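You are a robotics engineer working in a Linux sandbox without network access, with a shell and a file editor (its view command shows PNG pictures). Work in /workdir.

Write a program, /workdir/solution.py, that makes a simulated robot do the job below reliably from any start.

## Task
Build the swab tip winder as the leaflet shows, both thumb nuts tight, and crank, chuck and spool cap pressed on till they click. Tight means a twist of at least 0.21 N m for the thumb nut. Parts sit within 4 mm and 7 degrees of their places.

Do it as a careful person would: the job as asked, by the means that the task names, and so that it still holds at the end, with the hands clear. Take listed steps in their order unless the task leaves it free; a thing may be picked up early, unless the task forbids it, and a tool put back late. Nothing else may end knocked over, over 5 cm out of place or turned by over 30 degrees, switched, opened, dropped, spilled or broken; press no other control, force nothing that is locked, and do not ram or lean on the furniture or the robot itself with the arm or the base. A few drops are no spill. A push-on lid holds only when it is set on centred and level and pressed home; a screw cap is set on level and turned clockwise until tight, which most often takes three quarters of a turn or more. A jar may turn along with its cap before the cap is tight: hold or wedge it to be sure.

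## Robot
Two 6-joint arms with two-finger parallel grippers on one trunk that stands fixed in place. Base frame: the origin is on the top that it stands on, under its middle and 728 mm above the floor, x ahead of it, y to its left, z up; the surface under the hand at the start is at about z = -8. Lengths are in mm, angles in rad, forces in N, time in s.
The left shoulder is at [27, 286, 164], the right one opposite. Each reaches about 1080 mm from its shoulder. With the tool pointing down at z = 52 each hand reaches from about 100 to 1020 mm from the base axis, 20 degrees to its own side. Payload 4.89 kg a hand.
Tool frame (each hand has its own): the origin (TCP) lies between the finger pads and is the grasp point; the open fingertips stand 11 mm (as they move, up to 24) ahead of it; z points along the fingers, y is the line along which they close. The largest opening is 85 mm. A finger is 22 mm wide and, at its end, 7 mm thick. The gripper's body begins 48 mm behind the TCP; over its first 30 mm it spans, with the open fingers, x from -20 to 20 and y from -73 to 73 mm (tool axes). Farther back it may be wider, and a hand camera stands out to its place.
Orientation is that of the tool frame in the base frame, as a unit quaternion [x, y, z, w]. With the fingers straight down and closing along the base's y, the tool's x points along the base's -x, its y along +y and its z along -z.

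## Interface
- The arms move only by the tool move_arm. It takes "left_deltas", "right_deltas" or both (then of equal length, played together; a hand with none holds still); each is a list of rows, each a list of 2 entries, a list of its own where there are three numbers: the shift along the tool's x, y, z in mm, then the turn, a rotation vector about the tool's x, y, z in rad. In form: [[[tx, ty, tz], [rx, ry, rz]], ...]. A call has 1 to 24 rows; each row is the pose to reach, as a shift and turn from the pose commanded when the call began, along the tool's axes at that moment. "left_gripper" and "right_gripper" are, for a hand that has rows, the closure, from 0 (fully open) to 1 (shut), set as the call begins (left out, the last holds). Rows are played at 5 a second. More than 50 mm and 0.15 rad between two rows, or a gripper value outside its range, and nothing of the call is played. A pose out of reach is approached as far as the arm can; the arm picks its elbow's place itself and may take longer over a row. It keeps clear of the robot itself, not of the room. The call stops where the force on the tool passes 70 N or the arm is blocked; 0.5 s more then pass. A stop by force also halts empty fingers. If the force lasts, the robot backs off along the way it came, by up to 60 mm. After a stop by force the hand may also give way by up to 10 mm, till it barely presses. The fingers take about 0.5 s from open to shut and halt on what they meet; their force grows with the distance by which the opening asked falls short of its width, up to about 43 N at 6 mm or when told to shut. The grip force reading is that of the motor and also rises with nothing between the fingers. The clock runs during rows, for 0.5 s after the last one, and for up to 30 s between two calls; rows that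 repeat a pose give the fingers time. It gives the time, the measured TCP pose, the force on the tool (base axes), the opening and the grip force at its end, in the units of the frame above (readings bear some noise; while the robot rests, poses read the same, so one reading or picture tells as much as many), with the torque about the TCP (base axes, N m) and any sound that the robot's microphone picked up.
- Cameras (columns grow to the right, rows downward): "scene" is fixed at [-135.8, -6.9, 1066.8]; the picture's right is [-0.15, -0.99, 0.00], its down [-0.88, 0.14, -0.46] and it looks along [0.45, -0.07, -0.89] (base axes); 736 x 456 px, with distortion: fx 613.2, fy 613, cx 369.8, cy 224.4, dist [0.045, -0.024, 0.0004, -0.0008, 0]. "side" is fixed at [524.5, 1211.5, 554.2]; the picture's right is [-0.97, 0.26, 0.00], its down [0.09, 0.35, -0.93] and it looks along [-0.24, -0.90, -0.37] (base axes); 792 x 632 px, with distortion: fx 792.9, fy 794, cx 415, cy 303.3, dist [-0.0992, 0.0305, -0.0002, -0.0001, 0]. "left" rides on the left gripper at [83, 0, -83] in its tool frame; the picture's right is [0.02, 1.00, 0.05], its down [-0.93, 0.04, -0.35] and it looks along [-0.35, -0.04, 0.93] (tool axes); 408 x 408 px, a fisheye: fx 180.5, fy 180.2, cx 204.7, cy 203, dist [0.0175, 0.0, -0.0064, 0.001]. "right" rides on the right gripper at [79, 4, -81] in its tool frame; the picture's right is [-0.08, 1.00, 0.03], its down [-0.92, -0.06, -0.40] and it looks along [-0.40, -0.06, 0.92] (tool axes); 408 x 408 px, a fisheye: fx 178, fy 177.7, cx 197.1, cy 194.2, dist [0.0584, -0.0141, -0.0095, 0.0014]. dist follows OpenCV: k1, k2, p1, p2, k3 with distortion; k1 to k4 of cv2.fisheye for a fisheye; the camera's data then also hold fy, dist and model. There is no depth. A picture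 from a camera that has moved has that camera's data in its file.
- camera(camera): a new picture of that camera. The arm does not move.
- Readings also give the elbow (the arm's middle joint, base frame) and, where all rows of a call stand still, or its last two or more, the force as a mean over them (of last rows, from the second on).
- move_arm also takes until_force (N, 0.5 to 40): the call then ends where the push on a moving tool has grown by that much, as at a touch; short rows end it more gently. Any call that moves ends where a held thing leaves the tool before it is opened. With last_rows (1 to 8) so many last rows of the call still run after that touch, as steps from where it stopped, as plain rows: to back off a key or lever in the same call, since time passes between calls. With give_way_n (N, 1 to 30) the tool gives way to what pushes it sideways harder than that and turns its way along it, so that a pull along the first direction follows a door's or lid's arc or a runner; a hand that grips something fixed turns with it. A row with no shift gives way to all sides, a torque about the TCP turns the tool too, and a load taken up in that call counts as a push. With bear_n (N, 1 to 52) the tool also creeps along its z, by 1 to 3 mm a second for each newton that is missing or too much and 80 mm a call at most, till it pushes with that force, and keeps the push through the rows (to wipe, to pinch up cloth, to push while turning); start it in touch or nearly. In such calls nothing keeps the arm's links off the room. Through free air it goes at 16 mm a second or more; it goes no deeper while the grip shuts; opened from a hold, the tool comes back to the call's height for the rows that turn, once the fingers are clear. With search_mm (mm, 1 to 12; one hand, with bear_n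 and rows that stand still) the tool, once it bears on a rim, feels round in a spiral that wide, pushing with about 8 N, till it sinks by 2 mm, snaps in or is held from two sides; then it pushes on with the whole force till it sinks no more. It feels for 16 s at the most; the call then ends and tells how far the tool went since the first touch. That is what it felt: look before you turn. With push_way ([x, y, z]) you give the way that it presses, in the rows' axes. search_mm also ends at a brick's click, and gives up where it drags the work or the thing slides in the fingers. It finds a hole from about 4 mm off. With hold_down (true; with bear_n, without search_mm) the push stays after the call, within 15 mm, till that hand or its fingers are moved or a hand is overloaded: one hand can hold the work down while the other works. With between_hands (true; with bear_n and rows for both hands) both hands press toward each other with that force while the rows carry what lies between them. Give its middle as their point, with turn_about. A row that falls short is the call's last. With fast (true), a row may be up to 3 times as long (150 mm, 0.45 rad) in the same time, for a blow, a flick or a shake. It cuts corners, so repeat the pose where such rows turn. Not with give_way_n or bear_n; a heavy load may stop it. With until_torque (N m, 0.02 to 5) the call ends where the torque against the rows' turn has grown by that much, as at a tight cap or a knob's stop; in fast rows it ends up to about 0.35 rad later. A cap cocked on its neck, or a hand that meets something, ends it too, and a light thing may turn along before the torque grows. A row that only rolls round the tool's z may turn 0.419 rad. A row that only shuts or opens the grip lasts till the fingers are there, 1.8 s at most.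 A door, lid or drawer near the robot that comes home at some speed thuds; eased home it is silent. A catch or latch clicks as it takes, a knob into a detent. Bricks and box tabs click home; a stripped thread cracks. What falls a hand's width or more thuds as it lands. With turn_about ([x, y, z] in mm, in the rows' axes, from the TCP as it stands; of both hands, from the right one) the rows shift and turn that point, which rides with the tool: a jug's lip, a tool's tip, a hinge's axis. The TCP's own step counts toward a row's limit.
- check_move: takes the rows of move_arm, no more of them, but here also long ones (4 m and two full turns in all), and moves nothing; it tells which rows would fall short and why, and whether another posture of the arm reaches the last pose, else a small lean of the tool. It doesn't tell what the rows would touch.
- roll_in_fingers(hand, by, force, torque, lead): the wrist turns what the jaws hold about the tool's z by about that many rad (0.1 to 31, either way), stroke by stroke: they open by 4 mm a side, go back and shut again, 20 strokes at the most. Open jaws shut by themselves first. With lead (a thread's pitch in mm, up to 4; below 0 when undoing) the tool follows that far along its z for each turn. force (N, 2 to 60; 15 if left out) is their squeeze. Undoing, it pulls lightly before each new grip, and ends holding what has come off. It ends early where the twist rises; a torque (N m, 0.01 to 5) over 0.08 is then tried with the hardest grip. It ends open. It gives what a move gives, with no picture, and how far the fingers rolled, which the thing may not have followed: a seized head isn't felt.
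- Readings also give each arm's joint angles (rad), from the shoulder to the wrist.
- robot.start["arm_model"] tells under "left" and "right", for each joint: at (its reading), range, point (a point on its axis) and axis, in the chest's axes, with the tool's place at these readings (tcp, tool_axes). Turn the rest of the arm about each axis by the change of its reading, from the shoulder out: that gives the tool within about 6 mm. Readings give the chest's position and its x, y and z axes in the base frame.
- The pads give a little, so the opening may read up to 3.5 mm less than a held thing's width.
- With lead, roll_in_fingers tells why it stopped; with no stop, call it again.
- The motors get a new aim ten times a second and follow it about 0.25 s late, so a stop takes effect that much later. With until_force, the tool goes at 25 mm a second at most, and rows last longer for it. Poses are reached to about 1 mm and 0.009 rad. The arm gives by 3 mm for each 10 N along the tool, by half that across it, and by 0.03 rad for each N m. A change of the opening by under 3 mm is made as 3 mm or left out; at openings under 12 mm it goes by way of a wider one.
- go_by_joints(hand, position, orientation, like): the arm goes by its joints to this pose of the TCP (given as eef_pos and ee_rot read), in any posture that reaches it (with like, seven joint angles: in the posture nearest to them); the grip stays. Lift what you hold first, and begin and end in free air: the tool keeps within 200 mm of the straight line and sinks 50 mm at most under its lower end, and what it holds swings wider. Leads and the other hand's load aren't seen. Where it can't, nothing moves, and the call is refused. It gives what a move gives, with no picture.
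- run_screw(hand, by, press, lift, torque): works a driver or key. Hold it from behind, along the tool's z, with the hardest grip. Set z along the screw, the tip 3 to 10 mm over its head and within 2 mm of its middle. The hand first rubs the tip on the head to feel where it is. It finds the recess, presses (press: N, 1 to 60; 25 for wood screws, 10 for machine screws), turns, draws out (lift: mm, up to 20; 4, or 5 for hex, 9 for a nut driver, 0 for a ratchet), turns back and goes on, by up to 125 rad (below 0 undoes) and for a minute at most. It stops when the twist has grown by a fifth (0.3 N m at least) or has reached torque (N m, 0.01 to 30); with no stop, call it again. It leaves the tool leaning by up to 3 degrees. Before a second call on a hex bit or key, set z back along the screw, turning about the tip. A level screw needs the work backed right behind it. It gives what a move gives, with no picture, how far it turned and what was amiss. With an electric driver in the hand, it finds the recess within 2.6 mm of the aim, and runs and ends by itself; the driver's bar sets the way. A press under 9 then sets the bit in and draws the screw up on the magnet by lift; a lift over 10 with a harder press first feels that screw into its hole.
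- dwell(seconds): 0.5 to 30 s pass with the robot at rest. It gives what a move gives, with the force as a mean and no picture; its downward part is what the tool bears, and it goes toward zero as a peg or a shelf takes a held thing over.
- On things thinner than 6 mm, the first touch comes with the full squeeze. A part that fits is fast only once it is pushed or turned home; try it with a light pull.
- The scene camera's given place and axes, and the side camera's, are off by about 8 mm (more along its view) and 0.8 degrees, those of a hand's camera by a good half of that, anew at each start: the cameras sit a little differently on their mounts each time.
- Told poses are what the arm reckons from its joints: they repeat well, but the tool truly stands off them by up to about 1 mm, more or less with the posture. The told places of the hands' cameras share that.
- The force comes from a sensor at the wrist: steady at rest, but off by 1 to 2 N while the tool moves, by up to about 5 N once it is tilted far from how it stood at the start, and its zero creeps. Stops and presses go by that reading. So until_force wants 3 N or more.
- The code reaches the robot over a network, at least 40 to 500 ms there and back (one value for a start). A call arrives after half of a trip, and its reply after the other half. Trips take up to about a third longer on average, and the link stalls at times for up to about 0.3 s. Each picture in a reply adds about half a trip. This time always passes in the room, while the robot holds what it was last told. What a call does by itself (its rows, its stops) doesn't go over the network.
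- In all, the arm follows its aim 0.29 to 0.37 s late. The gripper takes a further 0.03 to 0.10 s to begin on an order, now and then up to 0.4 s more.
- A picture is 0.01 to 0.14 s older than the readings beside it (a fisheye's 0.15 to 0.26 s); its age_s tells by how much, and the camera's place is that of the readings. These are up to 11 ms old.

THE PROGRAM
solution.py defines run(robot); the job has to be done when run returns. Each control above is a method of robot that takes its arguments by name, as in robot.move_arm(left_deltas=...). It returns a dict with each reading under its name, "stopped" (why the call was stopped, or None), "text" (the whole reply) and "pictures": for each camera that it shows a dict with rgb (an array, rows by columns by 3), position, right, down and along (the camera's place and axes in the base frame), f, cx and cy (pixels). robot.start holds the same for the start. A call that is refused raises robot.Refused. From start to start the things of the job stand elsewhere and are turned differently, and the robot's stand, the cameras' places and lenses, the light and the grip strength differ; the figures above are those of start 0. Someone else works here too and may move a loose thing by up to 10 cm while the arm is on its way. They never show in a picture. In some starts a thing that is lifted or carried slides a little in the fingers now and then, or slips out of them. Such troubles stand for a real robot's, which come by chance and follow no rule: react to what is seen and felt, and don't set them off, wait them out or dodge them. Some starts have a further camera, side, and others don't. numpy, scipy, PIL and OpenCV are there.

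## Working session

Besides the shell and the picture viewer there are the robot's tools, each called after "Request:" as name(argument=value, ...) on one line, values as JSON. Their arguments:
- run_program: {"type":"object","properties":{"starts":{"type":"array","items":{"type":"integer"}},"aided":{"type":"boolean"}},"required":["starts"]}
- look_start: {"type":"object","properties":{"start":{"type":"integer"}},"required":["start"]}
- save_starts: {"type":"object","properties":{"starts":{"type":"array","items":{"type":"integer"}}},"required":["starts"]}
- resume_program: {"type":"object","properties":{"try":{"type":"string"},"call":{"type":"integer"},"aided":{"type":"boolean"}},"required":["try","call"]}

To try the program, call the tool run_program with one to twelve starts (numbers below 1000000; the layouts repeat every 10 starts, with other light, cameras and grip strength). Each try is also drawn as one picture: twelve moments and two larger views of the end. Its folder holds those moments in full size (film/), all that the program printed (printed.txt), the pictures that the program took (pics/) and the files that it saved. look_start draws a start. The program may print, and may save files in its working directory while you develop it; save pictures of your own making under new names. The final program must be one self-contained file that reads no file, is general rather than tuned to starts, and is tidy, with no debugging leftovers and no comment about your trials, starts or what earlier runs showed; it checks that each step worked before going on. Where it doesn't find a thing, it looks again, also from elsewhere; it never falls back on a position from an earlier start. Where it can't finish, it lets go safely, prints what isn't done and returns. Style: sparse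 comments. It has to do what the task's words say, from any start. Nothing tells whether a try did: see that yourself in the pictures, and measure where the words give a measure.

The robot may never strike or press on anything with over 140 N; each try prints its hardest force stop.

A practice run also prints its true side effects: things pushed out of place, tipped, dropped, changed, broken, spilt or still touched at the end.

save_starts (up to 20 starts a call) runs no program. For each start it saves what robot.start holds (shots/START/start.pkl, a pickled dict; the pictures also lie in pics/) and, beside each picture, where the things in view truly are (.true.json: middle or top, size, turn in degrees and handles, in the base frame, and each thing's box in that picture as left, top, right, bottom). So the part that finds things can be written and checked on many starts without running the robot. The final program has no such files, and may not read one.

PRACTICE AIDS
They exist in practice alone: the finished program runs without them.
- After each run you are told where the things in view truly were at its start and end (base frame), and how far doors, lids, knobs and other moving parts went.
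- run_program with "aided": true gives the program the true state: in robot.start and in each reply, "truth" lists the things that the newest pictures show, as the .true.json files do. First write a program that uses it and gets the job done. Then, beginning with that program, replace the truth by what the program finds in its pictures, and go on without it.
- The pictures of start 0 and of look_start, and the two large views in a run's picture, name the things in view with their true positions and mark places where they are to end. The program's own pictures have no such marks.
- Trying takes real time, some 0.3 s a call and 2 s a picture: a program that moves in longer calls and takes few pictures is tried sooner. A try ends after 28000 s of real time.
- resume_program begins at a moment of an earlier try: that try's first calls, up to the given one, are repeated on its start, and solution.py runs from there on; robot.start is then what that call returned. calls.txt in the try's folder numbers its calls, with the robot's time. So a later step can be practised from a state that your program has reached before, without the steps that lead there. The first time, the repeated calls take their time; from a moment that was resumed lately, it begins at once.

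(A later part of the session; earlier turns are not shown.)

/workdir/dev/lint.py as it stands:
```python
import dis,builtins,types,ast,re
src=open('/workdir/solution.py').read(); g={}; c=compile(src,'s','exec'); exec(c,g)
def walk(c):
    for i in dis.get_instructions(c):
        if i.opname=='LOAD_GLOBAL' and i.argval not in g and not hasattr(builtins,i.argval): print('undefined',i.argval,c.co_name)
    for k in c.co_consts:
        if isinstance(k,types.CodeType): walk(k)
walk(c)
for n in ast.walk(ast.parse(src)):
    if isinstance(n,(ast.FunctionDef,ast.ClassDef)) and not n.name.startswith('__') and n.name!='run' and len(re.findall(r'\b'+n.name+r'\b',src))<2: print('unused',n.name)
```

Request:
run_program(starts=[50,51,52,63,54,65,66,57,58], aided=true)

```text
start 50: the program ran to its end; ended at 1445 s after 848 calls; force stops 0; side effects: none; picture: runs/023_start50/film.png
truly, at the start (base frame, mm): large red wheel middle [342.0, 198.0, 32.0], turned -13.0 degrees; yellow idler wheel middle [349.0, 20.0, 11.0], turned -39.0 degrees; small blue wheel middle [144.0, 310.0, 21.0], turned 9.0 degrees; spacer sleeve middle [424.0, 249.0, 14.0], turned 37.0 degrees; spacer sleeve middle [265.0, 440.0, 2.0], turned -149.0 degrees; bridge bar middle [328.0, 369.0, 17.0], turned 165.0 degrees; cotton spool middle [347.0, -175.0, 23.0], turned -160.0 degrees; guide post middle [255.0, -272.0, 41.0], turned 11.0 degrees; wetting cup middle [147.0, -168.0, 20.0], turned -99.0 degrees; thumb nut middle [216.0, -167.0, 10.0], turned 61.0 degrees; thumb nut middle [390.0, -82.0, 10.0], turned -112.0 degrees; hand crank middle [319.0, -334.0, 9.0], turned -125.0 degrees; brass chuck middle [132.0, -241.0, 12.0], turned -6.0 degrees; orange spool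 cap middle [140.0, -115.0, 10.0], turned 69.0 degrees; tip winder leaflet middle [492.0, -374.0, 124.0], turned -96.0 degrees; small orange t-shirt middle [592.0, 37.0, 23.0], its own corners (two of the hem, then the upper outer ends) [[513.0, 39.0, -7.0], [586.0, 41.0, -7.0], [630.0, -67.0, -7.0], [546.0, 118.0, -7.0]], the middle of its top edge [673.0, 4.0, -3.0], 21% lying open
truly, at the end (base frame, mm): large red wheel middle [229.0, 94.0, 43.0], turned -64.0 degrees; yellow idler wheel middle [224.0, 47.0, 32.0], turned 77.0 degrees; small blue wheel middle [220.0, 14.0, 43.0], turned -85.0 degrees; spacer sleeve middle [235.0, 142.0, 35.0], turned -17.0 degrees; spacer sleeve middle [215.0, -28.0, 35.0], turned 37.0 degrees; bridge bar middle [321.0, 316.0, 6.0], turned 111.0 degrees; cotton spool middle [347.0, -175.0, 23.0], turned -160.0 degrees; guide post middle [255.0, -273.0, 41.0], turned 11.0 degrees; wetting cup middle [148.0, -168.0, 20.0], turned -99.0 degrees; thumb nut middle [217.0, -167.0, 10.0], turned 61.0 degrees; thumb nut middle [390.0, -82.0, 10.0], turned -112.0 degrees; hand crank middle [319.0, -334.0, 9.0], turned -124.0 degrees; brass chuck middle [133.0, -240.0, 12.0], turned 83.0 degrees; orange spool cap middle [140.0, -116.0, 10.0], turned 69.0 degrees
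#178 t=271   draw_out blue at [232.1 194.6  15.4] tilt 90 TRUE d=[-15.1   2.4  -0.4] tilt 90 [shot 41]
#488 t=802   draw_out bar at [328.3 304.7   6.1] tilt 0 TRUE d=[-8.3 12.3 -0.1] tilt 0 [shot 103]
#507 t=835   draw_out bar at [328.4 304.8   6.1] tilt 0 TRUE d=[-8.4 12.2 -0.1] tilt 0 [shot 105]
#526 t=871   draw_out bar at [328.5 304.5   6.4] tilt 0 TRUE d=[-8.5 12.5 -0.4] tilt 0 [shot 107]
#545 t=903   draw_out bar at [328.5 304.8   6. ] tilt 0 TRUE d=[-8.5 12.2 -0. ] tilt 0 [shot 109]
#566 t=941   draw_out bar at [328.4 304.8   6.1] tilt 0 TRUE d=[-8.4 12.2 -0.1] tilt 0 [shot 111]
Stopped: the bridge bar could not be fitted (there was no way to take hold of it). Not fitted: bridge bar, thumb nut, thumb nut, wetting cup, guide post, cotton spool, brass chuck, hand crank, orange spool cap.
done 5 sim 1444 wall 2107 cpu 153 MB 301

start 51: the program ran to its end; ended at 1564 s after 636 calls; force stops 0; side effects: none; picture: runs/023_start51/film.png
truly, at the start (base frame, mm): large red wheel middle [49.0, 139.0, 11.0], turned 142.0 degrees; yellow idler wheel middle [199.0, 115.0, 12.0], turned -15.0 degrees; small blue wheel middle [133.0, 214.0, 36.0], turned 154.0 degrees; spacer sleeve middle [296.0, 239.0, 15.0], turned 20.0 degrees; spacer sleeve middle [189.0, 353.0, 3.0], turned 36.0 degrees; bridge bar middle [208.0, 295.0, 18.0], turned -172.0 degrees; cotton spool middle [409.0, -332.0, 24.0], turned -137.0 degrees; guide post middle [304.0, -333.0, 41.0], turned -98.0 degrees; wetting cup middle [216.0, -243.0, 21.0], turned -26.0 degrees; thumb nut middle [103.0, -277.0, 0.0], turned -109.0 degrees; thumb nut middle [278.0, -300.0, 11.0], turned -55.0 degrees; hand crank middle [281.0, -210.0, 13.0], turned 82.0 degrees; brass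 chuck middle [201.0, -301.0, 13.0], turned 139.0 degrees; orange spool cap middle [366.0, -152.0, 11.0], turned 164.0 degrees; small orange t-shirt middle [549.0, 49.0, 25.0], its own corners (two of the hem, then the upper outer ends) [[472.0, 30.0, -5.0], [541.0, 51.0, -6.0], [612.0, -41.0, -6.0], [483.0, 115.0, -6.0]], the middle of its top edge [635.0, 39.0, -2.0], 21% lying open; tip winder leaflet middle [564.0, -319.0, 126.0], turned -79.0 degrees
truly, at the end (base frame, mm): large red wheel middle [32.0, 309.0, 11.0], turned 124.0 degrees; yellow idler wheel middle [192.0, -38.0, 32.0], turned -14.0 degrees; small blue wheel middle [196.0, -70.0, 43.0], turned 133.0 degrees; spacer sleeve middle [296.0, 239.0, 15.0], turned 20.0 degrees; spacer sleeve middle [189.0, 353.0, 3.0], turned 36.0 degrees; bridge bar middle [208.0, 295.0, 18.0], turned -172.0 degrees; cotton spool middle [409.0, -332.0, 24.0], turned -137.0 degrees; guide post middle [304.0, -333.0, 41.0], turned -98.0 degrees; wetting cup middle [216.0, -243.0, 21.0], turned -26.0 degrees; thumb nut middle [103.0, -277.0, 0.0], turned -109.0 degrees; thumb nut middle [278.0, -300.0, 11.0], turned -55.0 degrees; hand crank middle [281.0, -210.0, 13.0], turned 82.0 degrees; brass chuck middle [200.0, -300.0, 13.0], turned 119.0 degrees; orange spool cap middle [366.0, -152.0, 11.0], turned 164.0 degrees; winder base middle [214.0, -30.0, 40.0], turned -81.0 degrees; cream assembly board middle [256.0, -28.0, 5.0], turned -81.0 degrees
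#414 t=884   FAILED in draw_out : the large red wheel is out of reach
#440 t=969   draw_out red at [ 29.2 294.6  12. ] tilt 122 TRUE d=[ 2.8 14.4 -1. ] tilt 126 [shot 91]
#456 t=1025     move_arm left_gripper=1 | stopped in row 10 (left hand): the arm was blocked (arm near the robot's body)
#486 t=1119   draw_out red at [ 35.2 294.3  12.3] tilt 122 TRUE d=[-3.2 14.7 -1.3] tilt 126 [shot 99]
#507 t=1185   draw_out red at [ 40.8 297.1  10.5] tilt 123 TRUE d=[-8.8 11.9  0.5] tilt 126 [shot 103]
#523 t=1214   FAILED in draw_out : the large red wheel is out of reach
step too long red
done 2 sim 1564 wall 2300 cpu 939 MB 445

start 52: the program ran to its end; ended at 2369 s after 1324 calls; force stops 0; side effects: none; picture: runs/023_start52/film.png
truly, at the start (base frame, mm): large red wheel middle [113.0, 85.0, 19.0], turned 133.0 degrees; yellow idler wheel middle [299.0, 144.0, 9.0], turned -27.0 degrees; small blue wheel middle [188.0, 205.0, 30.0], turned 20.0 degrees; spacer sleeve middle [212.0, 331.0, 1.0], turned 170.0 degrees; spacer sleeve middle [101.0, 227.0, 12.0], turned 19.0 degrees; bridge bar middle [226.0, 269.0, 16.0], turned -165.0 degrees; cotton spool middle [445.0, -192.0, 21.0], turned 99.0 degrees; guide post middle [377.0, -342.0, 38.0], turned -76.0 degrees; wetting cup middle [229.0, -240.0, 18.0], turned -108.0 degrees; thumb nut middle [313.0, -311.0, 8.0], turned 125.0 degrees; thumb nut middle [456.0, -293.0, 8.0], turned 170.0 degrees; hand crank middle [293.0, -200.0, 10.0], turned 25.0 degrees; brass chuck middle [209.0, -339.0, -1.0], turned -47.0 degrees; orange spool cap middle [273.0, -399.0, 9.0], turned 75.0 degrees; small orange t-shirt middle [587.0, 59.0, 22.0], its own corners (two of the hem, then the upper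 outer ends) [[511.0, 33.0, -8.0], [579.0, 60.0, -8.0], [658.0, -26.0, -9.0], [515.0, 119.0, -9.0]], the middle of its top edge [674.0, 56.0, -5.0], 21% lying open; tip winder leaflet middle [657.0, -334.0, 123.0], turned -74.0 degrees
truly, at the end (base frame, mm): large red wheel middle [226.0, -15.0, 40.0], turned -65.0 degrees; yellow idler wheel middle [237.0, -60.0, 29.0], turned 12.0 degrees; small blue wheel middle [245.0, -92.0, 40.0], turned 82.0 degrees; spacer sleeve middle [254.0, -133.0, 32.0], turned -16.0 degrees; spacer sleeve middle [216.0, 30.0, 32.0], turned 18.0 degrees; bridge bar middle [235.0, -52.0, 45.0], turned -77.0 degrees; cotton spool middle [280.0, 3.0, 42.0], turned -91.0 degrees; guide post middle [297.0, -65.0, 46.0], turned -162.0 degrees; wetting cup middle [307.0, -120.0, 28.0], turned -29.0 degrees; thumb nut middle [216.0, 30.0, 55.0], turned -64.0 degrees; thumb nut middle [255.0, -133.0, 55.0], turned 6.0 degrees; hand crank middle [223.0, -1.0, 77.0], turned -78.0 degrees; brass chuck middle [245.0, -92.0, 72.0], turned -71.0 degrees; orange spool cap middle [281.0, 3.0, 70.0], turned -165.0 degrees; tip winder leaflet middle [657.0, -334.0, 123.0], turned -74.0 degrees
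done 14 sim 2369 wall 3161 cpu 181 MB 334

start 63: the program ran to its end; ended at 2836 s after 1479 calls; force stops 0; side effects: none; picture: runs/023_start63/film.png
truly, at the start (base frame, mm): large red wheel middle [226.0, 159.0, 33.0], turned -35.0 degrees; yellow idler wheel middle [278.0, 18.0, 11.0], turned -179.0 degrees; small blue wheel middle [1.0, 127.0, 22.0], turned 14.0 degrees; spacer sleeve middle [124.0, 297.0, 3.0], turned 126.0 degrees; spacer sleeve middle [167.0, 306.0, 3.0], turned -127.0 degrees; bridge bar middle [149.0, 245.0, 18.0], turned -164.0 degrees; cotton spool middle [397.0, -228.0, 24.0], turned 165.0 degrees; guide post middle [308.0, -383.0, 42.0], turned -87.0 degrees; wetting cup middle [115.0, -302.0, 10.0], turned 53.0 degrees; thumb nut middle [196.0, -277.0, 11.0], turned -86.0 degrees; thumb nut middle [363.0, -369.0, 11.0], turned 61.0 degrees; hand crank middle [253.0, -297.0, 13.0], turned 110.0 degrees; brass chuck middle [175.0, -372.0, 12.0], turned -163.0 degrees; orange spool cap middle [184.0, -434.0, 11.0], turned -31.0 degrees; tip winder leaflet middle [589.0, -353.0, 125.0], turned -73.0 degrees; small orange t-shirt middle [513.0, 28.0, 24.0], its own corners (two of the hem, then the upper outer ends) [[438.0, 1.0, -6.0], [505.0, 29.0, -6.0], [585.0, -56.0, -7.0], [441.0, 87.0, -7.0]], the middle of its top edge [600.0, 25.0, -3.0], 21% lying open
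truly, at the end (base frame, mm): large red wheel middle [152.0, -46.0, 44.0], turned -8.0 degrees; yellow idler wheel middle [163.0, -94.0, 33.0], turned -51.0 degrees; spacer sleeve middle [141.0, -1.0, 35.0], turned -68.0 degrees; spacer sleeve middle [181.0, -168.0, 35.0], turned 17.0 degrees; bridge bar middle [161.0, -83.0, 49.0], turned -76.0 degrees; cotton spool middle [207.0, -28.0, 45.0], turned -127.0 degrees; guide post middle [224.0, -98.0, 49.0], turned -133.0 degrees; wetting cup middle [237.0, -154.0, 31.0], turned -27.0 degrees; thumb nut middle [140.0, 0.0, 58.0], turned 180.0 degrees; thumb nut middle [181.0, -167.0, 58.0], turned 20.0 degrees; hand crank middle [148.0, -32.0, 82.0], turned -75.0 degrees; brass chuck middle [171.0, -125.0, 76.0], turned -74.0 degrees; orange spool cap middle [207.0, -28.0, 74.0], turned 74.0 degrees; tip winder leaflet middle [589.0, -353.0, 125.0], turned -73.0 degrees
done 14 sim 2836 wall 3481 cpu 234 MB 321

start 54: the program ran to its end; ended at 3065 s after 1412 calls; force stops 0; side effects: none; picture: runs/023_start54/film.png
truly, at the start (base frame, mm): large red wheel middle [259.0, 233.0, 36.0], turned -167.0 degrees; yellow idler wheel middle [404.0, 225.0, 11.0], turned 64.0 degrees; small blue wheel middle [174.0, 245.0, 21.0], turned -118.0 degrees; spacer sleeve middle [366.0, 422.0, 3.0], turned -160.0 degrees; spacer sleeve middle [329.0, 447.0, 3.0], turned 17.0 degrees; bridge bar middle [366.0, 360.0, 18.0], turned -7.0 degrees; cotton spool middle [307.0, -374.0, 12.0], turned -9.0 degrees; guide post middle [237.0, -274.0, 41.0], turned 14.0 degrees; wetting cup middle [193.0, -112.0, 21.0], turned 27.0 degrees; thumb nut middle [91.0, -171.0, -1.0], turned -104.0 degrees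; thumb nut middle [330.0, -306.0, 10.0], turned 173.0 degrees; hand crank middle [241.0, -210.0, 14.0], turned -136.0 degrees; brass chuck middle [101.0, -100.0, 1.0], turned -45.0 degrees; orange spool cap middle [366.0, -177.0, 11.0], turned 76.0 degrees; tip winder leaflet middle [487.0, -380.0, 125.0], turned -100.0 degrees; small orange t-shirt middle [602.0, 3.0, 24.0], its own corners (two of the hem, then the upper outer ends) [[523.0, 13.0, -6.0], [596.0, 7.0, -6.0], [630.0, -104.0, -7.0], [564.0, 88.0, -7.0]], the middle of its top edge [679.0, -37.0, -3.0], 21% lying open
truly, at the end (base frame, mm): large red wheel middle [243.0, 95.0, 43.0], turned 78.0 degrees; yellow idler wheel middle [234.0, 49.0, 32.0], turned -120.0 degrees; small blue wheel middle [227.0, 16.0, 43.0], turned 72.0 degrees; spacer sleeve middle [252.0, 142.0, 35.0], turned -166.0 degrees; spacer sleeve middle [219.0, -27.0, 35.0], turned 39.0 degrees; bridge bar middle [235.0, 58.0, 48.0], turned -101.0 degrees; cotton spool middle [302.0, 88.0, 45.0], turned -37.0 degrees; guide post middle [287.0, 19.0, 49.0], turned -52.0 degrees; wetting cup middle [274.0, -37.0, 30.0], turned -37.0 degrees; thumb nut middle [253.0, 142.0, 58.0], turned 135.0 degrees; thumb nut middle [219.0, -26.0, 58.0], turned 30.0 degrees; hand crank middle [247.0, 109.0, 81.0], turned -103.0 degrees; brass chuck middle [227.0, 16.0, 76.0], turned 176.0 degrees; orange spool cap middle [301.0, 89.0, 74.0], turned 30.0 degrees
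done 14 sim 3065 wall 3726 cpu 225 MB 319

start 65: the program ran to its end; ended at 1951 s after 1010 calls; force stops 0; side effects: none; picture: runs/023_start65/film.png
truly, at the start (base frame, mm): large red wheel middle [175.0, 103.0, 32.0], turned 156.0 degrees; yellow idler wheel middle [350.0, -41.0, 9.0], turned 74.0 degrees; small blue wheel middle [75.0, 60.0, 19.0], turned 92.0 degrees; spacer sleeve middle [242.0, 344.0, 0.0], turned -16.0 degrees; spacer sleeve middle [78.0, 212.0, 0.0], turned -39.0 degrees; bridge bar middle [225.0, 259.0, 15.0], turned -166.0 degrees; cotton spool middle [427.0, -232.0, 21.0], turned 170.0 degrees; guide post middle [347.0, -360.0, 38.0], turned -79.0 degrees; wetting cup middle [184.0, -335.0, 7.0], turned -24.0 degrees; thumb nut middle [284.0, -330.0, 8.0], turned 105.0 degrees; thumb nut middle [136.0, -232.0, -3.0], turned 163.0 degrees; hand crank middle [197.0, -434.0, -1.0], turned -34.0 degrees; brass chuck middle [272.0, -282.0, 10.0], turned -167.0 degrees; orange spool cap middle [414.0, -141.0, 8.0], turned 45.0 degrees; tip winder leaflet middle [631.0, -397.0, 123.0], turned -80.0 degrees; small orange t-shirt middle [577.0, 29.0, 22.0], its own corners (two of the hem, then the upper outer ends) [[500.0, 7.0, -8.0], [569.0, 31.0, -8.0], [644.0, -59.0, -9.0], [508.0, 93.0, -9.0]], the middle of its top edge [664.0, 22.0, -5.0], 21% lying open
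truly, at the end (base frame, mm): large red wheel middle [214.0, -26.0, 40.0], turned -19.0 degrees; yellow idler wheel middle [224.0, -72.0, 29.0], turned -133.0 degrees; small blue wheel middle [230.0, -104.0, 40.0], turned -75.0 degrees; spacer sleeve middle [237.0, -145.0, 32.0], turned 105.0 degrees; spacer sleeve middle [205.0, 19.0, 32.0], turned -148.0 degrees; bridge bar middle [222.0, -63.0, 45.0], turned -79.0 degrees; cotton spool middle [427.0, -232.0, 21.0], turned 170.0 degrees; guide post middle [347.0, -360.0, 38.0], turned -79.0 degrees; wetting cup middle [184.0, -335.0, 7.0], turned -24.0 degrees; thumb nut middle [284.0, -330.0, 8.0], turned 105.0 degrees; thumb nut middle [158.0, -6.0, 8.0], turned 133.0 degrees; hand crank middle [197.0, -434.0, -1.0], turned -34.0 degrees; brass chuck middle [272.0, -283.0, 10.0], turned -75.0 degrees; orange spool cap middle [414.0, -141.0, 8.0], turned 45.0 degrees; tip winder leaflet middle [631.0, -397.0, 123.0], turned -80.0 degrees
#640 t=1080   draw_out nut at [146.9   3.2   9.3] tilt 16 TRUE d=[12.1 -8.2 -0.3] tilt 14 [shot 134]
#667 t=1141   draw_out nut at [150.6   7.6   7.4] tilt 0 TRUE d=[  8.4 -12.6   0.6] tilt 0 [shot 138]
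#688 t=1195   draw_out nut at [146.2   3.3   7.3] tilt 0 TRUE d=[12.8 -8.3  0.7] tilt 0 [shot 140]
#707 t=1231   draw_out nut at [143.8  -1.7   7.6] tilt 0 TRUE d=[15.2 -3.3  0.4] tilt 0 [shot 142]
#728 t=1283   draw_out nut at [144.4  -1.8   7.5] tilt 0 TRUE d=[14.6 -3.2  0.5] tilt 0 [shot 144]
#745 t=1329   draw_out nut at [146.7   3.7   7.5] tilt 0 TRUE d=[12.3 -8.7  0.5] tilt 0 [shot 146]
Stopped: the thumb nut could not be fitted (there was no way to take hold of it). Not fitted: thumb nut, thumb nut, wetting cup, guide post, cotton spool, brass chuck, hand crank, orange spool cap.
done 6 sim 1951 wall 2452 cpu 326 MB 308

start 66: the program ran to its end; ended at 2826 s after 1441 calls; force stops 0; side effects: none; picture: runs/023_start66/film.png
truly, at the start (base frame, mm): large red wheel middle [73.0, 102.0, 11.0], turned 100.0 degrees; yellow idler wheel middle [254.0, 136.0, 11.0], turned 3.0 degrees; small blue wheel middle [118.0, 163.0, 33.0], turned -31.0 degrees; spacer sleeve middle [209.0, 194.0, 14.0], turned 34.0 degrees; spacer sleeve middle [232.0, 338.0, 2.0], turned -45.0 degrees; bridge bar middle [236.0, 281.0, 18.0], turned -179.0 degrees; cotton spool middle [374.0, -174.0, 24.0], turned -166.0 degrees; guide post middle [336.0, -382.0, 42.0], turned -81.0 degrees; wetting cup middle [191.0, -318.0, 21.0], turned -148.0 degrees; thumb nut middle [269.0, -267.0, 10.0], turned 67.0 degrees; thumb nut middle [262.0, -204.0, 10.0], turned -26.0 degrees; hand crank middle [260.0, -435.0, 13.0], turned -85.0 degrees; brass chuck middle [146.0, -247.0, 0.0], turned -19.0 degrees; orange spool cap middle [222.0, -437.0, 11.0], turned -154.0 degrees; tip winder leaflet middle [607.0, -343.0, 124.0], turned -86.0 degrees; small orange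 t-shirt middle [578.0, 18.0, 23.0], its own corners (two of the hem, then the upper outer ends) [[501.0, -1.0, -7.0], [570.0, 19.0, -7.0], [641.0, -73.0, -8.0], [512.0, 84.0, -8.0]], the middle of its top edge [664.0, 7.0, -4.0], 21% lying open
truly, at the end (base frame, mm): large red wheel middle [208.0, -22.0, 44.0], turned 110.0 degrees; yellow idler wheel middle [215.0, -71.0, 33.0], turned -76.0 degrees; small blue wheel middle [221.0, -105.0, 44.0], turned 94.0 degrees; spacer sleeve middle [200.0, 28.0, 36.0], turned -35.0 degrees; spacer sleeve middle [228.0, -149.0, 36.0], turned -24.0 degrees; bridge bar middle [214.0, -60.0, 50.0], turned -81.0 degrees; cotton spool middle [267.0, -8.0, 46.0], turned 68.0 degrees; guide post middle [278.0, -81.0, 50.0], turned 72.0 degrees; wetting cup middle [285.0, -139.0, 31.0], turned 6.0 degrees; thumb nut middle [227.0, -149.0, 60.0], turned -110.0 degrees; thumb nut middle [200.0, 27.0, 60.0], turned 64.0 degrees; hand crank middle [206.0, -7.0, 84.0], turned -83.0 degrees; brass chuck middle [221.0, -105.0, 79.0], turned -135.0 degrees; orange spool cap middle [267.0, -8.0, 76.0], turned 11.0 degrees; tip winder leaflet middle [607.0, -343.0, 124.0], turned -86.0 degrees
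done 14 sim 2826 wall 3709 cpu 284 MB 327

start 57: the program ran to its end; ended at 2927 s after 1416 calls; force stops 0; side effects: none; picture: runs/023_start57/film.png
truly, at the start (base frame, mm): large red wheel middle [130.0, 141.0, 35.0], turned 102.0 degrees; yellow idler wheel middle [264.0, 160.0, 10.0], turned 11.0 degrees; small blue wheel middle [110.0, 216.0, 35.0], turned 47.0 degrees; spacer sleeve middle [272.0, 223.0, 13.0], turned 4.0 degrees; spacer sleeve middle [155.0, 220.0, 13.0], turned -66.0 degrees; bridge bar middle [183.0, 307.0, 17.0], turned -162.0 degrees; cotton spool middle [252.0, -428.0, 19.0], turned -162.0 degrees; guide post middle [323.0, -314.0, 38.0], turned -117.0 degrees; wetting cup middle [125.0, -276.0, 8.0], turned -113.0 degrees; thumb nut middle [221.0, -355.0, 9.0], turned 163.0 degrees; thumb nut middle [426.0, -248.0, 9.0], turned -137.0 degrees; hand crank middle [387.0, -315.0, 12.0], turned 148.0 degrees; brass chuck middle [247.0, -247.0, 11.0], turned -170.0 degrees; orange spool cap middle [97.0, -188.0, -2.0], turned 153.0 degrees; small orange t-shirt middle [538.0, 63.0, 23.0], its own corners (two of the hem, then the upper outer ends) [[462.0, 41.0, -8.0], [530.0, 65.0, -8.0], [605.0, -24.0, -8.0], [469.0, 126.0, -8.0]], the middle of its top edge [625.0, 57.0, -4.0], 21% lying open; cream assembly board middle [249.0, -28.0, 4.0], turned -78.0 degrees
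truly, at the end (base frame, mm): large red wheel middle [172.0, 6.0, 43.0], turned -117.0 degrees; yellow idler wheel middle [182.0, -42.0, 32.0], turned -61.0 degrees; small blue wheel middle [189.0, -75.0, 43.0], turned -8.0 degrees; spacer sleeve middle [162.0, 53.0, 35.0], turned 76.0 degrees; spacer sleeve middle [197.0, -118.0, 35.0], turned 5.0 degrees; bridge bar middle [180.0, -32.0, 48.0], turned -78.0 degrees; cotton spool middle [229.0, 23.0, 44.0], turned 58.0 degrees; guide post middle [244.0, -48.0, 49.0], turned -116.0 degrees; wetting cup middle [253.0, -106.0, 30.0], turned 159.0 degrees; thumb nut middle [197.0, -118.0, 58.0], turned -121.0 degrees; thumb nut middle [162.0, 53.0, 58.0], turned 100.0 degrees; hand crank middle [169.0, 20.0, 82.0], turned -79.0 degrees; brass chuck middle [189.0, -75.0, 76.0], turned -138.0 degrees; orange spool cap middle [228.0, 23.0, 74.0], turned 125.0 degrees; tip winder leaflet middle [599.0, -334.0, 124.0], turned -75.0 degrees
done 14 sim 2927 wall 3586 cpu 211 MB 334

start 58: the program ran to its end; ended at 2773 s after 1356 calls; force stops 0; side effects: none; picture: runs/023_start58/film.png
truly, at the start (base frame, mm): large red wheel middle [94.0, 125.0, 27.0], turned -76.0 degrees; yellow idler wheel middle [238.0, 140.0, 16.0], turned -139.0 degrees; small blue wheel middle [104.0, 198.0, 38.0], turned 104.0 degrees; spacer sleeve middle [174.0, 336.0, 7.0], turned -162.0 degrees; spacer sleeve middle [104.0, 298.0, 19.0], turned -9.0 degrees; bridge bar middle [221.0, 282.0, 23.0], turned -160.0 degrees; cotton spool middle [396.0, -191.0, 28.0], turned 111.0 degrees; guide post middle [312.0, -374.0, 47.0], turned 8.0 degrees; wetting cup middle [135.0, -271.0, 14.0], turned 158.0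 degrees; thumb nut middle [154.0, -332.0, 5.0], turned -104.0 degrees; thumb nut middle [452.0, -398.0, 15.0], turned -18.0 degrees; hand crank middle [365.0, -473.0, 5.0], turned -130.0 degrees; brass chuck middle [262.0, -377.0, 17.0], turned 176.0 degrees; orange spool cap middle [314.0, -317.0, 15.0], turned 25.0 degrees; tip winder leaflet middle [600.0, -385.0, 129.0], turned -83.0 degrees; small orange t-shirt middle [560.0, 19.0, 28.0], its own corners (two of the hem, then the upper outer ends) [[482.0, 2.0, -2.0], [553.0, 21.0, -3.0], [622.0, -72.0, -3.0], [495.0, 86.0, -3.0]], the middle of its top edge [646.0, 7.0, 1.0], 21% lying open
truly, at the end (base frame, mm): large red wheel middle [191.0, -14.0, 49.0], turned -28.0 degrees; yellow idler wheel middle [197.0, -63.0, 37.0], turned 85.0 degrees; small blue wheel middle [202.0, -97.0, 49.0], turned -155.0 degrees; spacer sleeve middle [209.0, -141.0, 40.0], turned 85.0 degrees; spacer sleeve middle [184.0, 34.0, 40.0], turned 22.0 degrees; bridge bar middle [196.0, -52.0, 54.0], turned -82.0 degrees; cotton spool middle [250.0, -1.0, 50.0], turned -130.0 degrees; guide post middle [259.0, -74.0, 54.0], turned 169.0 degrees; wetting cup middle [266.0, -132.0, 35.0], turned 136.0 degrees; thumb nut middle [184.0, 34.0, 64.0], turned -95.0 degrees; thumb nut middle [208.0, -140.0, 64.0], turned -50.0 degrees; hand crank middle [189.0, 1.0, 88.0], turned -83.0 degrees; brass chuck middle [202.0, -97.0, 82.0], turned 37.0 degrees; orange spool cap middle [249.0, -1.0, 80.0], turned 89.0 degrees; tip winder leaflet middle [600.0, -385.0, 129.0], turned -83.0 degrees; shelf tray leaflet middle [548.0, 73.0, 969.0], turned -82.0 degrees
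done 14 sim 2773 wall 3739 cpu 296 MB 318
```

```bash
cd /workdir/dev && ls && cat mk.sh && wc -l src/* && ls /workdir/runs | tail -5
```

```text
chaos.py
chaos_tail.py
crop.py
dbg.py
dbg2.py
e1.py
e10.py
e2.py
e3.py
e4.py
e5.py
e6.py
e7.py
e8.py
e9.py
fix2r.pkl
g1.py
g10.py
g2.py
g20.py
g21.py
g22.py
g23.py
g3.py
g4.py
g5.py
g6.py
g7.py
g8.py
g9.py
gt
k1.py
k2.py
k3.py
k4.py
l1.py
lib0.py
lint.py
m1.py
m2.py
m3.py
meas.py
mk.sh
mont.py
off.py
p1.py
p10.py
p2.py
p3.py
p4.py
p5.py
p6.py
p7.py
p8.py
p9.py
q1.py
q2.py
s1.py
src
src_021
src_old1
sub.py
t1.py
t10.py
t11.py
t12.py
t13.py
t14.py
t15.py
t2.py
t20.py
t21.py
t22.py
t3.py
t4.py
t5.py
t6.py
t7.py
t8.py
t9.py
v1.py
v2.py
v3.py
v4.py
v5.py
v6.py
v7.py
w.sh
w1.py
w2.py
w3.py
w4.py
#!/bin/bash
cd /workdir/dev; cat src/[a-z]_*.py $1 > ../solution.py; python lint.py; wc -l ../solution.py; date
  148 src/a_geom.py
  116 src/b_shape.py
   84 src/c_kit.py
  180 src/d_view.py
  266 src/e_rig.py
  265 src/f_bench.py
  317 src/g_find.py
  151 src/h_plan.py
  338 src/i_work.py
 1865 total
023_start57
023_start58
023_start63
023_start65
023_start66
```

```bash
cd /workdir/dev && ./mk.sh && wc /workdir/solution.py && cat src/i_work.py
```

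```text
1865 ../solution.py
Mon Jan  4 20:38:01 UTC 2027
 1865 12030 95750 /workdir/solution.py


# ---------------------------------------------------------------- handling a part

TWIST, THREAD_PITCH = 0.3, 1.25


class Transfer:
    """Carries out one planned move of a part."""

    def __init__(self, stock, part, move, step):
        self.stock, self.bench, self.rig = stock, stock.bench, stock.bench.rig
        self.part, self.move, self.step = part, move, step
        self.hand, self.kind, self.scale, self.width = move.hand, part.kind, stock.bench.scale, move.grip.width
        self.held, self.snaps = inv(move.grip.tool), self.rig.snaps
        self.stance = inv(self.bench.plate) @ move.place @ self.held

    @property
    def tool(self):
        return self.rig.tool(self.hand)

    @property
    def relief(self):
        return self.bench.relief(self.part)

    @property
    def load(self):
        return apply(self.held, self.scale * self.kind.shape.hull)

    @property
    def goal(self):
        return self.bench.plate @ self.stance @ inv(self.held)

    def height(self):
        return self.tool[2, 3] - self.goal[2, 3]

    def holding(self):
        return -4.5 < self.rig.width(self.hand) - self.width < 2.5

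    def clicked(self):
        return self.step.fit == "click" and (self.rig.snaps > self.snaps or self.part.caught)

    def check_hold(self):
        if not self.holding():
            raise Failed(f"the {self.kind.name} is not in the fingers")

    def opening(self, T):
        relief, widths = self.relief, [min(85, round(self.width + play)) for play in (16, 12, 9, PLAY)]
        return next((w for w in widths if relief.gap(apply(T, hand_points(w)), 6) > 1), widths[-1])

    def press(self, force, rows=8, **options):
        return self.rig.play(self.hand, [self.tool] * rows, bear_n=force, **options)

    def pick(self):
        rig, hand, part, shape = self.rig, self.hand, self.part, self.kind.shape
        pick, opening = self.move.pick, self.opening(self.move.pick)
        back = pick @ pose((0, 0, -28))
        back = raised(back, max(0, 3 - self.relief.gap(apply(back, hand_points(opening)), 4)))[:3, 3] - pick[:3, 3]
        self.bench.make_way(hand, [pick])
        rig.travel(hand, pose(back) @ pick, self.bench.relief(), width=opening)
        view = rig.look(hand)
        T = fit_edges([view], shape, part.pose, self.scale, (1, 1), (3, 2, 1.5))[0]
        in_sight = sample(view.free, view.project(self.bench.cloud(part))).mean() > 0.5
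        if in_sight and appraise([view], self.kind, T, self.scale)[1] < 0.2:
            raise Failed(f"the {self.kind.name} has moved")
        pick = T @ inv(part.pose) @ pick
        rig.line(hand, pick, 5, until_force=6)
        if norm((self.tool - pick)[:3, 3]) > 3:
            rig.line(hand, pose(back) @ pick)
            raise Failed(f"the fingers did not get round the {self.kind.name}")
        rig.grip(hand, 0)
        if not self.holding():
            self.let_go()
            raise Failed(f"the {self.kind.name} was missed")
        view, part.doubtful = rig.look(hand), False
        slack = (2, 0.7, 0, 0, 0, 0 if self.kind.is_round else 0.01)
        self.held = inv(view.tool) @ fit_edges([view], shape, view.tool @ self.held, self.scale, slack, (4, 2.5, 1.5), axes=view.tool[:3, :3])[0]

    def watch(self):
        """Measures how the part sits in the fingers now, and where the plate is; tells whether it still hangs straight."""
        self.check_hold()
        view, pads = self.rig.look(self.hand), (tip_reach(self.width) - 8) * EZ
        axes, jaws = frame(0 * EZ, view.tool[:3, 0], EZ)[:3, :3], copy.copy(view)
        jaws.free = cv2.dilate(view.free, np.ones((7, 7)))

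        def fit(slide=0, swing=0):
            T = raised(view.tool @ turned(self.held, swing * EY, pads), -slide)
            slack = (1, 0.4, 1, 0, 0.1) if swing else (0.4, 0.4, 2.5 if slide else 0.3, 0, 0.01)
            T = fit_edges([jaws], self.kind.shape, T, self.scale, slack, (5, 3, 2, 1.5)[not swing:], axes=axes)[0]
            return T, appraise([jaws], self.kind, T, self.scale)[1] - 0.05 * bool(slide) - 0.14 * bool(swing)

        fits = [fit(slide) for slide in (0, -3, 3, 7, 11, 15, 19)] + [fit(swing=a) for a in (-0.8, -0.5, -0.2, 0.2, 0.5, 0.8)]
        T, sure = max(fits, key=lambda found: found[1])
        self.part.pose, self.held = T, inv(view.tool) @ T
        self.bench.track_plate([view])
        return sure > 0.15 and norm(rotvec(self.held @ self.move.grip.tool)) < 0.1

    def stuck(self):
        """Tries with a light pull whether a part that is near its seat has already caught there."""
        start, part = self.tool, self.part
        if self.step.fit != "slide" and not part.caught and misfit(self.bench, part, self.step)[0] < 12:
            if self.rig.line(self.hand, raised(start, 8), 0.7, hold=0, until_force=4)["stopped"] and self.holding():
                self.rig.line(self.hand, start, 4)
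                part.caught = True
        return part.caught

    def carry(self):
        rig, hand = self.rig, self.hand
        rig.line(hand, raised(self.tool, 16), 8, hold=0)
        self.check_hold()
        self.part.pose = self.tool @ self.held
        self.bench.make_way(hand, [self.goal])
        rig.travel(hand, raised(self.goal, 18 + self.move.final * self.scale * self.step.stroke), self.relief, self.load)

    def lower(self, T):
        self.rig.line(self.hand, raised(T, -12), 2, until_force=3)
        self.check_hold()
        self.let_go()

    def let_go(self):
        if self.holding():
            self.part.pose = self.tool @ self.held
            self.part.last_seen = self.bench.middle(self.part)
        self.rig.grip(self.hand, max(self.opening(self.tool), self.rig.width(self.hand) + 4))
        self.rig.line(self.hand, self.tool @ pose((0, 0, -22)), 11, hold=0)
        self.rig.rise(self.hand, self.bench.relief())

    def sink(self):
        """Lowers the part, feeling for the hole where it lands on a rim; tells whether it went on."""
        enough = 2.5 if self.step.fit == "slide" else self.scale * self.step.stroke - 4
        widths, before = [5, 3], np.inf
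        while widths and self.height() > enough and self.holding() and not self.clicked():
            sank, before = before - self.height(), self.height()
            if sank > 1.5:
                self.rig.line(self.hand, raised(self.tool, -self.height() - 5), 2.5 if np.isinf(sank) else 1.2, until_force=5)
            else:
                self.press(10, 3, search_mm=widths.pop(), push_way=(-self.tool[2, :3]).tolist())
        if self.clicked():
            return True
        self.check_hold()
        return self.height() <= enough

    def insert(self):
        stroke = self.scale * self.step.stroke
        for _ in range(3):
            if not self.watch():
                raise Failed(f"the {self.kind.name} has shifted in the fingers")
            self.rig.line(self.hand, raised(self.goal, stroke + 4), 5, until_force=5)
            if self.sink():
                return
            self.rig.line(self.hand, raised(self.tool, stroke + 14 - self.height()), 8)
        self.bench.snags.append((self.hand, self.move.place))
        raise Failed(f"the {self.kind.name} did not go into its place")

    def tighten(self):
        rig, hand = self.rig, self.hand
        self.part.pose = self.tool @ self.held
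        for _ in range(6):
            reply = rig.call("roll_in_fingers", hand=hand, by=25, force=20, torque=TWIST, lead=THREAD_PITCH * self.scale)
            tight = "torque asked" in reply["text"]
            if tight or self.height() < -2:
                break
        rig.rise(hand, self.bench.relief())
        if not tight:
            raise Failed("the thumb nut did not come tight")

    def click(self):
        rig, hand = self.rig, self.hand
        if not self.clicked():
            self.press(20)
        self.let_go()
        if self.clicked():
            return
        top = apply(self.bench.seat(self.step), self.scale * self.kind.shape.solids[0].z[-1] * EZ)
        touch = frame(top, self.tool[:3, 0], -EZ) @ pose((0, 0, -tip_reach(0)))
        rig.line(hand, raised(touch, 30))
        rig.grip(hand, 0)
        rig.line(hand, raised(touch, -4), 4, until_force=5)
        for force in (32, 42, 52):
            if not self.clicked():
                self.press(force)
        rig.line(hand, raised(touch, 30), 15)
        if not self.clicked():
            raise Failed(f"the {self.kind.name} did not click")

    def set_aside(self):
        """Puts the held part down on a free spot of the board."""
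        rig, hand, relief = self.rig, self.hand, self.relief
        rig.rise(hand, relief, self.load)
        for spot, turn in itertools.product(free_spots(self.bench, relief), (0, 0.5, -0.5, 1, -1, 1.6, -1.6)):
            T = pose(turn=turn * EZ) @ self.tool
            cloud = apply(T, np.concatenate([self.load, hand_points(round(self.width))]))
            T = pose(spot - (*cloud[:len(self.load), :2].mean(0), cloud[:, 2].min())) @ T
            clear = relief.gap(apply(T, np.concatenate([self.load, hand_points(round(self.width + PLAY))])), 4) > -1
            if clear and self.bench.elbow_room(hand, [T], 50.0)[0] > 4:
                self.bench.make_way(hand, [T])
                rig.travel(hand, raised(T, 14), relief, self.load)
                return self.lower(T)
        self.lower(raised(self.tool, -relief.gap(apply(self.tool, self.load))))

    def recover(self):
        """Leaves the hand empty and clear after a mishap with the part in it."""
        with contextlib.suppress(Failed):
            if self.holding():
                return self.set_aside()
        if self.rig.width(self.hand) > 3:
            self.rig.line(self.hand, raised(self.tool, -self.relief.gap(apply(self.tool, self.load)) - 3), 4, until_force=4)
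            return self.let_go()
        below = apply(self.tool @ self.held, self.scale * self.kind.shape.middle)
        self.part.last_seen = np.append(below[:2], self.bench.floor.at(below) + 10)
        self.stock.lose(self.part)
        self.rig.line(self.hand, raised(self.tool, 50))

    def run(self, in_place):
        try:
            self.pick()
        except Failed:
            self.bench.snags.append((self.hand, self.move.pick))
            raise
        try:
            if not (in_place and self.sink() or self.stuck()):
                self.carry()
                if not self.move.final:
                    return self.lower(self.goal)
                self.insert()
        except Failed:
            if self.holding():
                self.bench.snags.append((self.hand, self.move.pick))
            self.recover()
            raise
        {"slide": self.let_go, "screw": self.tighten, "click": self.click}[self.step.fit if self.move.final else "slide"]()


def draw_out(bench, part):
    """Draws a part that cannot be gripped where it lies towards the open, with shut fingers bearing lightly on it."""
    rig, relief, cloud, middle = bench.rig, bench.relief(part), bench.cloud(part), bench.middle(part)
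    inward, foot = unit(free_spots(bench, relief)[0] - middle), cloud[:, 2].min()

    def worth(way):
        buried = np.array([np.sum(relief.at(cloud + d * way) > cloud[:, 2] + 3) for d in (0, 4, 8, 14, 22, 30)])
        blocked = np.mean(np.maximum.accumulate(buried) > buried[0] + 2)
        crowded = np.mean([relief.at(cloud + 24 * way, margin) > foot + 4 for margin in (8, 16, 24)])
        return 0.4 * way @ inward - 3 * blocked - crowded + 0.1 * rig.random.normal()

    way = max(ring(1, 0, 16)[0], key=worth)
    back = cloud[norm((cloud - middle)[:, :2]) < 17]
    top = back[back[:, 2] > back[:, 2].max() - 1]
    top = top[norm(top - top.mean(0)).argmin()]
    tools = np.array([downward(top, yaw, lean) @ pose((-11 * np.sign(lean), 0, -tip_reach(0)))
                      for lean in (0, -0.4, 0.4, -0.8, 0.8) for yaw in 2 * PI * spread(24)])
    gaps = np.min([relief.gap(apply(tools, hand_points(0)) + d * way, 4) for d in (0, 15, 30)], 0)
    costs = np.array([strain(bench, hand, tools) + strain(bench, hand, pose(30 * way) @ tools) for hand in HANDS])
    costs += 3 * (1 + tools[:, 2, 2]) + 0.3 * np.clip(2 - gaps, 0, 30)
    if costs.min() >= FAR:
        raise Failed(f"the {part.kind.name} is out of reach")
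    h, k = np.unravel_index(costs.argmin(), costs.shape)
    hand, touch = HANDS[h], tools[k]
    bench.snags.append((hand, touch))
    bench.make_way(hand, [touch])
    rig.travel(hand, raised(touch, 20 - min(0, gaps[k])), bench.relief(), width=0)
    rig.line(hand, raised(touch, -5), 4, until_force=3)
    for _ in range(3):
        if norm(rig.force(hand)[:2]) < 10:
            rig.line(hand, pose(10 * way) @ rig.tool(hand), 2.5, hold=0, bear_n=3)
    rig.line(hand, raised(rig.tool(hand), 30), 15, hold=0)
    part.pose, part.last_seen = pose(15 * way) @ part.pose, middle + 15 * way


# ---------------------------------------------------------------- the job

def misfit(bench, part, step):
    """How far the part is off its seat: sideways, upwards and in tilt."""
    centre = bench.scale * part.kind.shape.middle * EZ
    offset = apply(part.pose, centre) - apply(bench.seat(step), centre)
    tilt = angle(part.pose[:3, 2], EZ)
    return norm(offset[:2]), offset[2], min(tilt, PI - tilt) if part.kind.ends_alike else tilt


def confirm(bench, part, step, hand):
    """Looks whether the part sits in its place."""
    spot = apply(bench.seat(step), bench.scale * part.kind.shape.middle)
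    views = bench.close_ups(hand, spot, 2)
    if not (views and bench.track_plate(views)):
        bench.regain_plate()
    scene = Scene(bench, views, part.kind, spot, part)
    if not scene.views:
        return False
    part.pose, _, sure = scene.refit(*(raised(bench.seat(step), dz) for dz in (0, 5, 10)))
    aside, above, tilt = misfit(bench, part, step)
    return sure > 0.25 and aside < 3 and abs(above) < 3 and tilt < 0.12


def install(stock, step):
    bench, mishaps, fitted = stock.bench, [], False
    for _ in range(20):
        part = stock.locate(step.kind, bench.seat(step)[:3, 3])
        aside, above, tilt = misfit(bench, part, step)
        if part.caught:
            part.pose, aside, tilt = raised(bench.seat(step), above), 0, 0
        in_place = aside < 3 and above < step.stroke - 2 and tilt < 0.15
        if not (in_place and above < 2.5 and (fitted or step.fit == "slide")):
            fitted, spot = False, bench.middle(part)
            seat = raised(part.pose, -above) if in_place else bench.seat(step)
            stubborn = sum(norm(where - spot) < 8 for where, _ in mishaps) % 4 == 3 and not in_place
            move = None if stubborn else plan(bench, part, seat, 1.0 if step.fit == "slide" else 0.0, step.fit == "slide" or tilt < 0.15)
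            try:
                if not move:
                    draw_out(bench, part)
                    raise Failed("there was no way to take hold of it")
                Transfer(stock, part, move, step).run(in_place and move.final)
                fitted = move.final
            except Failed as mishap:
                mishaps.append((spot, mishap))
                if part.doubtful:
                    stock.dismiss(part)
            if not (fitted and (confirm(bench, part, step, move.hand) or step.fit == "click")):
                continue
        part.pose, part.seated = bench.seat(step), True
        return
    raise Failed(f"the {step.kind.name} could not be fitted ({mishaps[-1][1] if mishaps else 'it did not stay in its place'})")


def run(robot):
    rig = Rig(robot)
    bench, done = Bench(rig), 0
    try:
        bench.find_plate()
        views = bench.calibrate()
        stock = Stock(bench)
        stock.take(views + bench.survey())
        for step in STEPS:
            install(stock, step)
            done += 1
    except Failed as trouble:
        print(f"Stopped: {trouble}. Not fitted: {', '.join(step.kind.name for step in STEPS[done:])}.")
    for hand in bench.parks:
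        with contextlib.suppress(Failed):
            rig.travel(hand, tool_pose(hand, bench.parks[hand][0]), bench.relief(), width=85)
```

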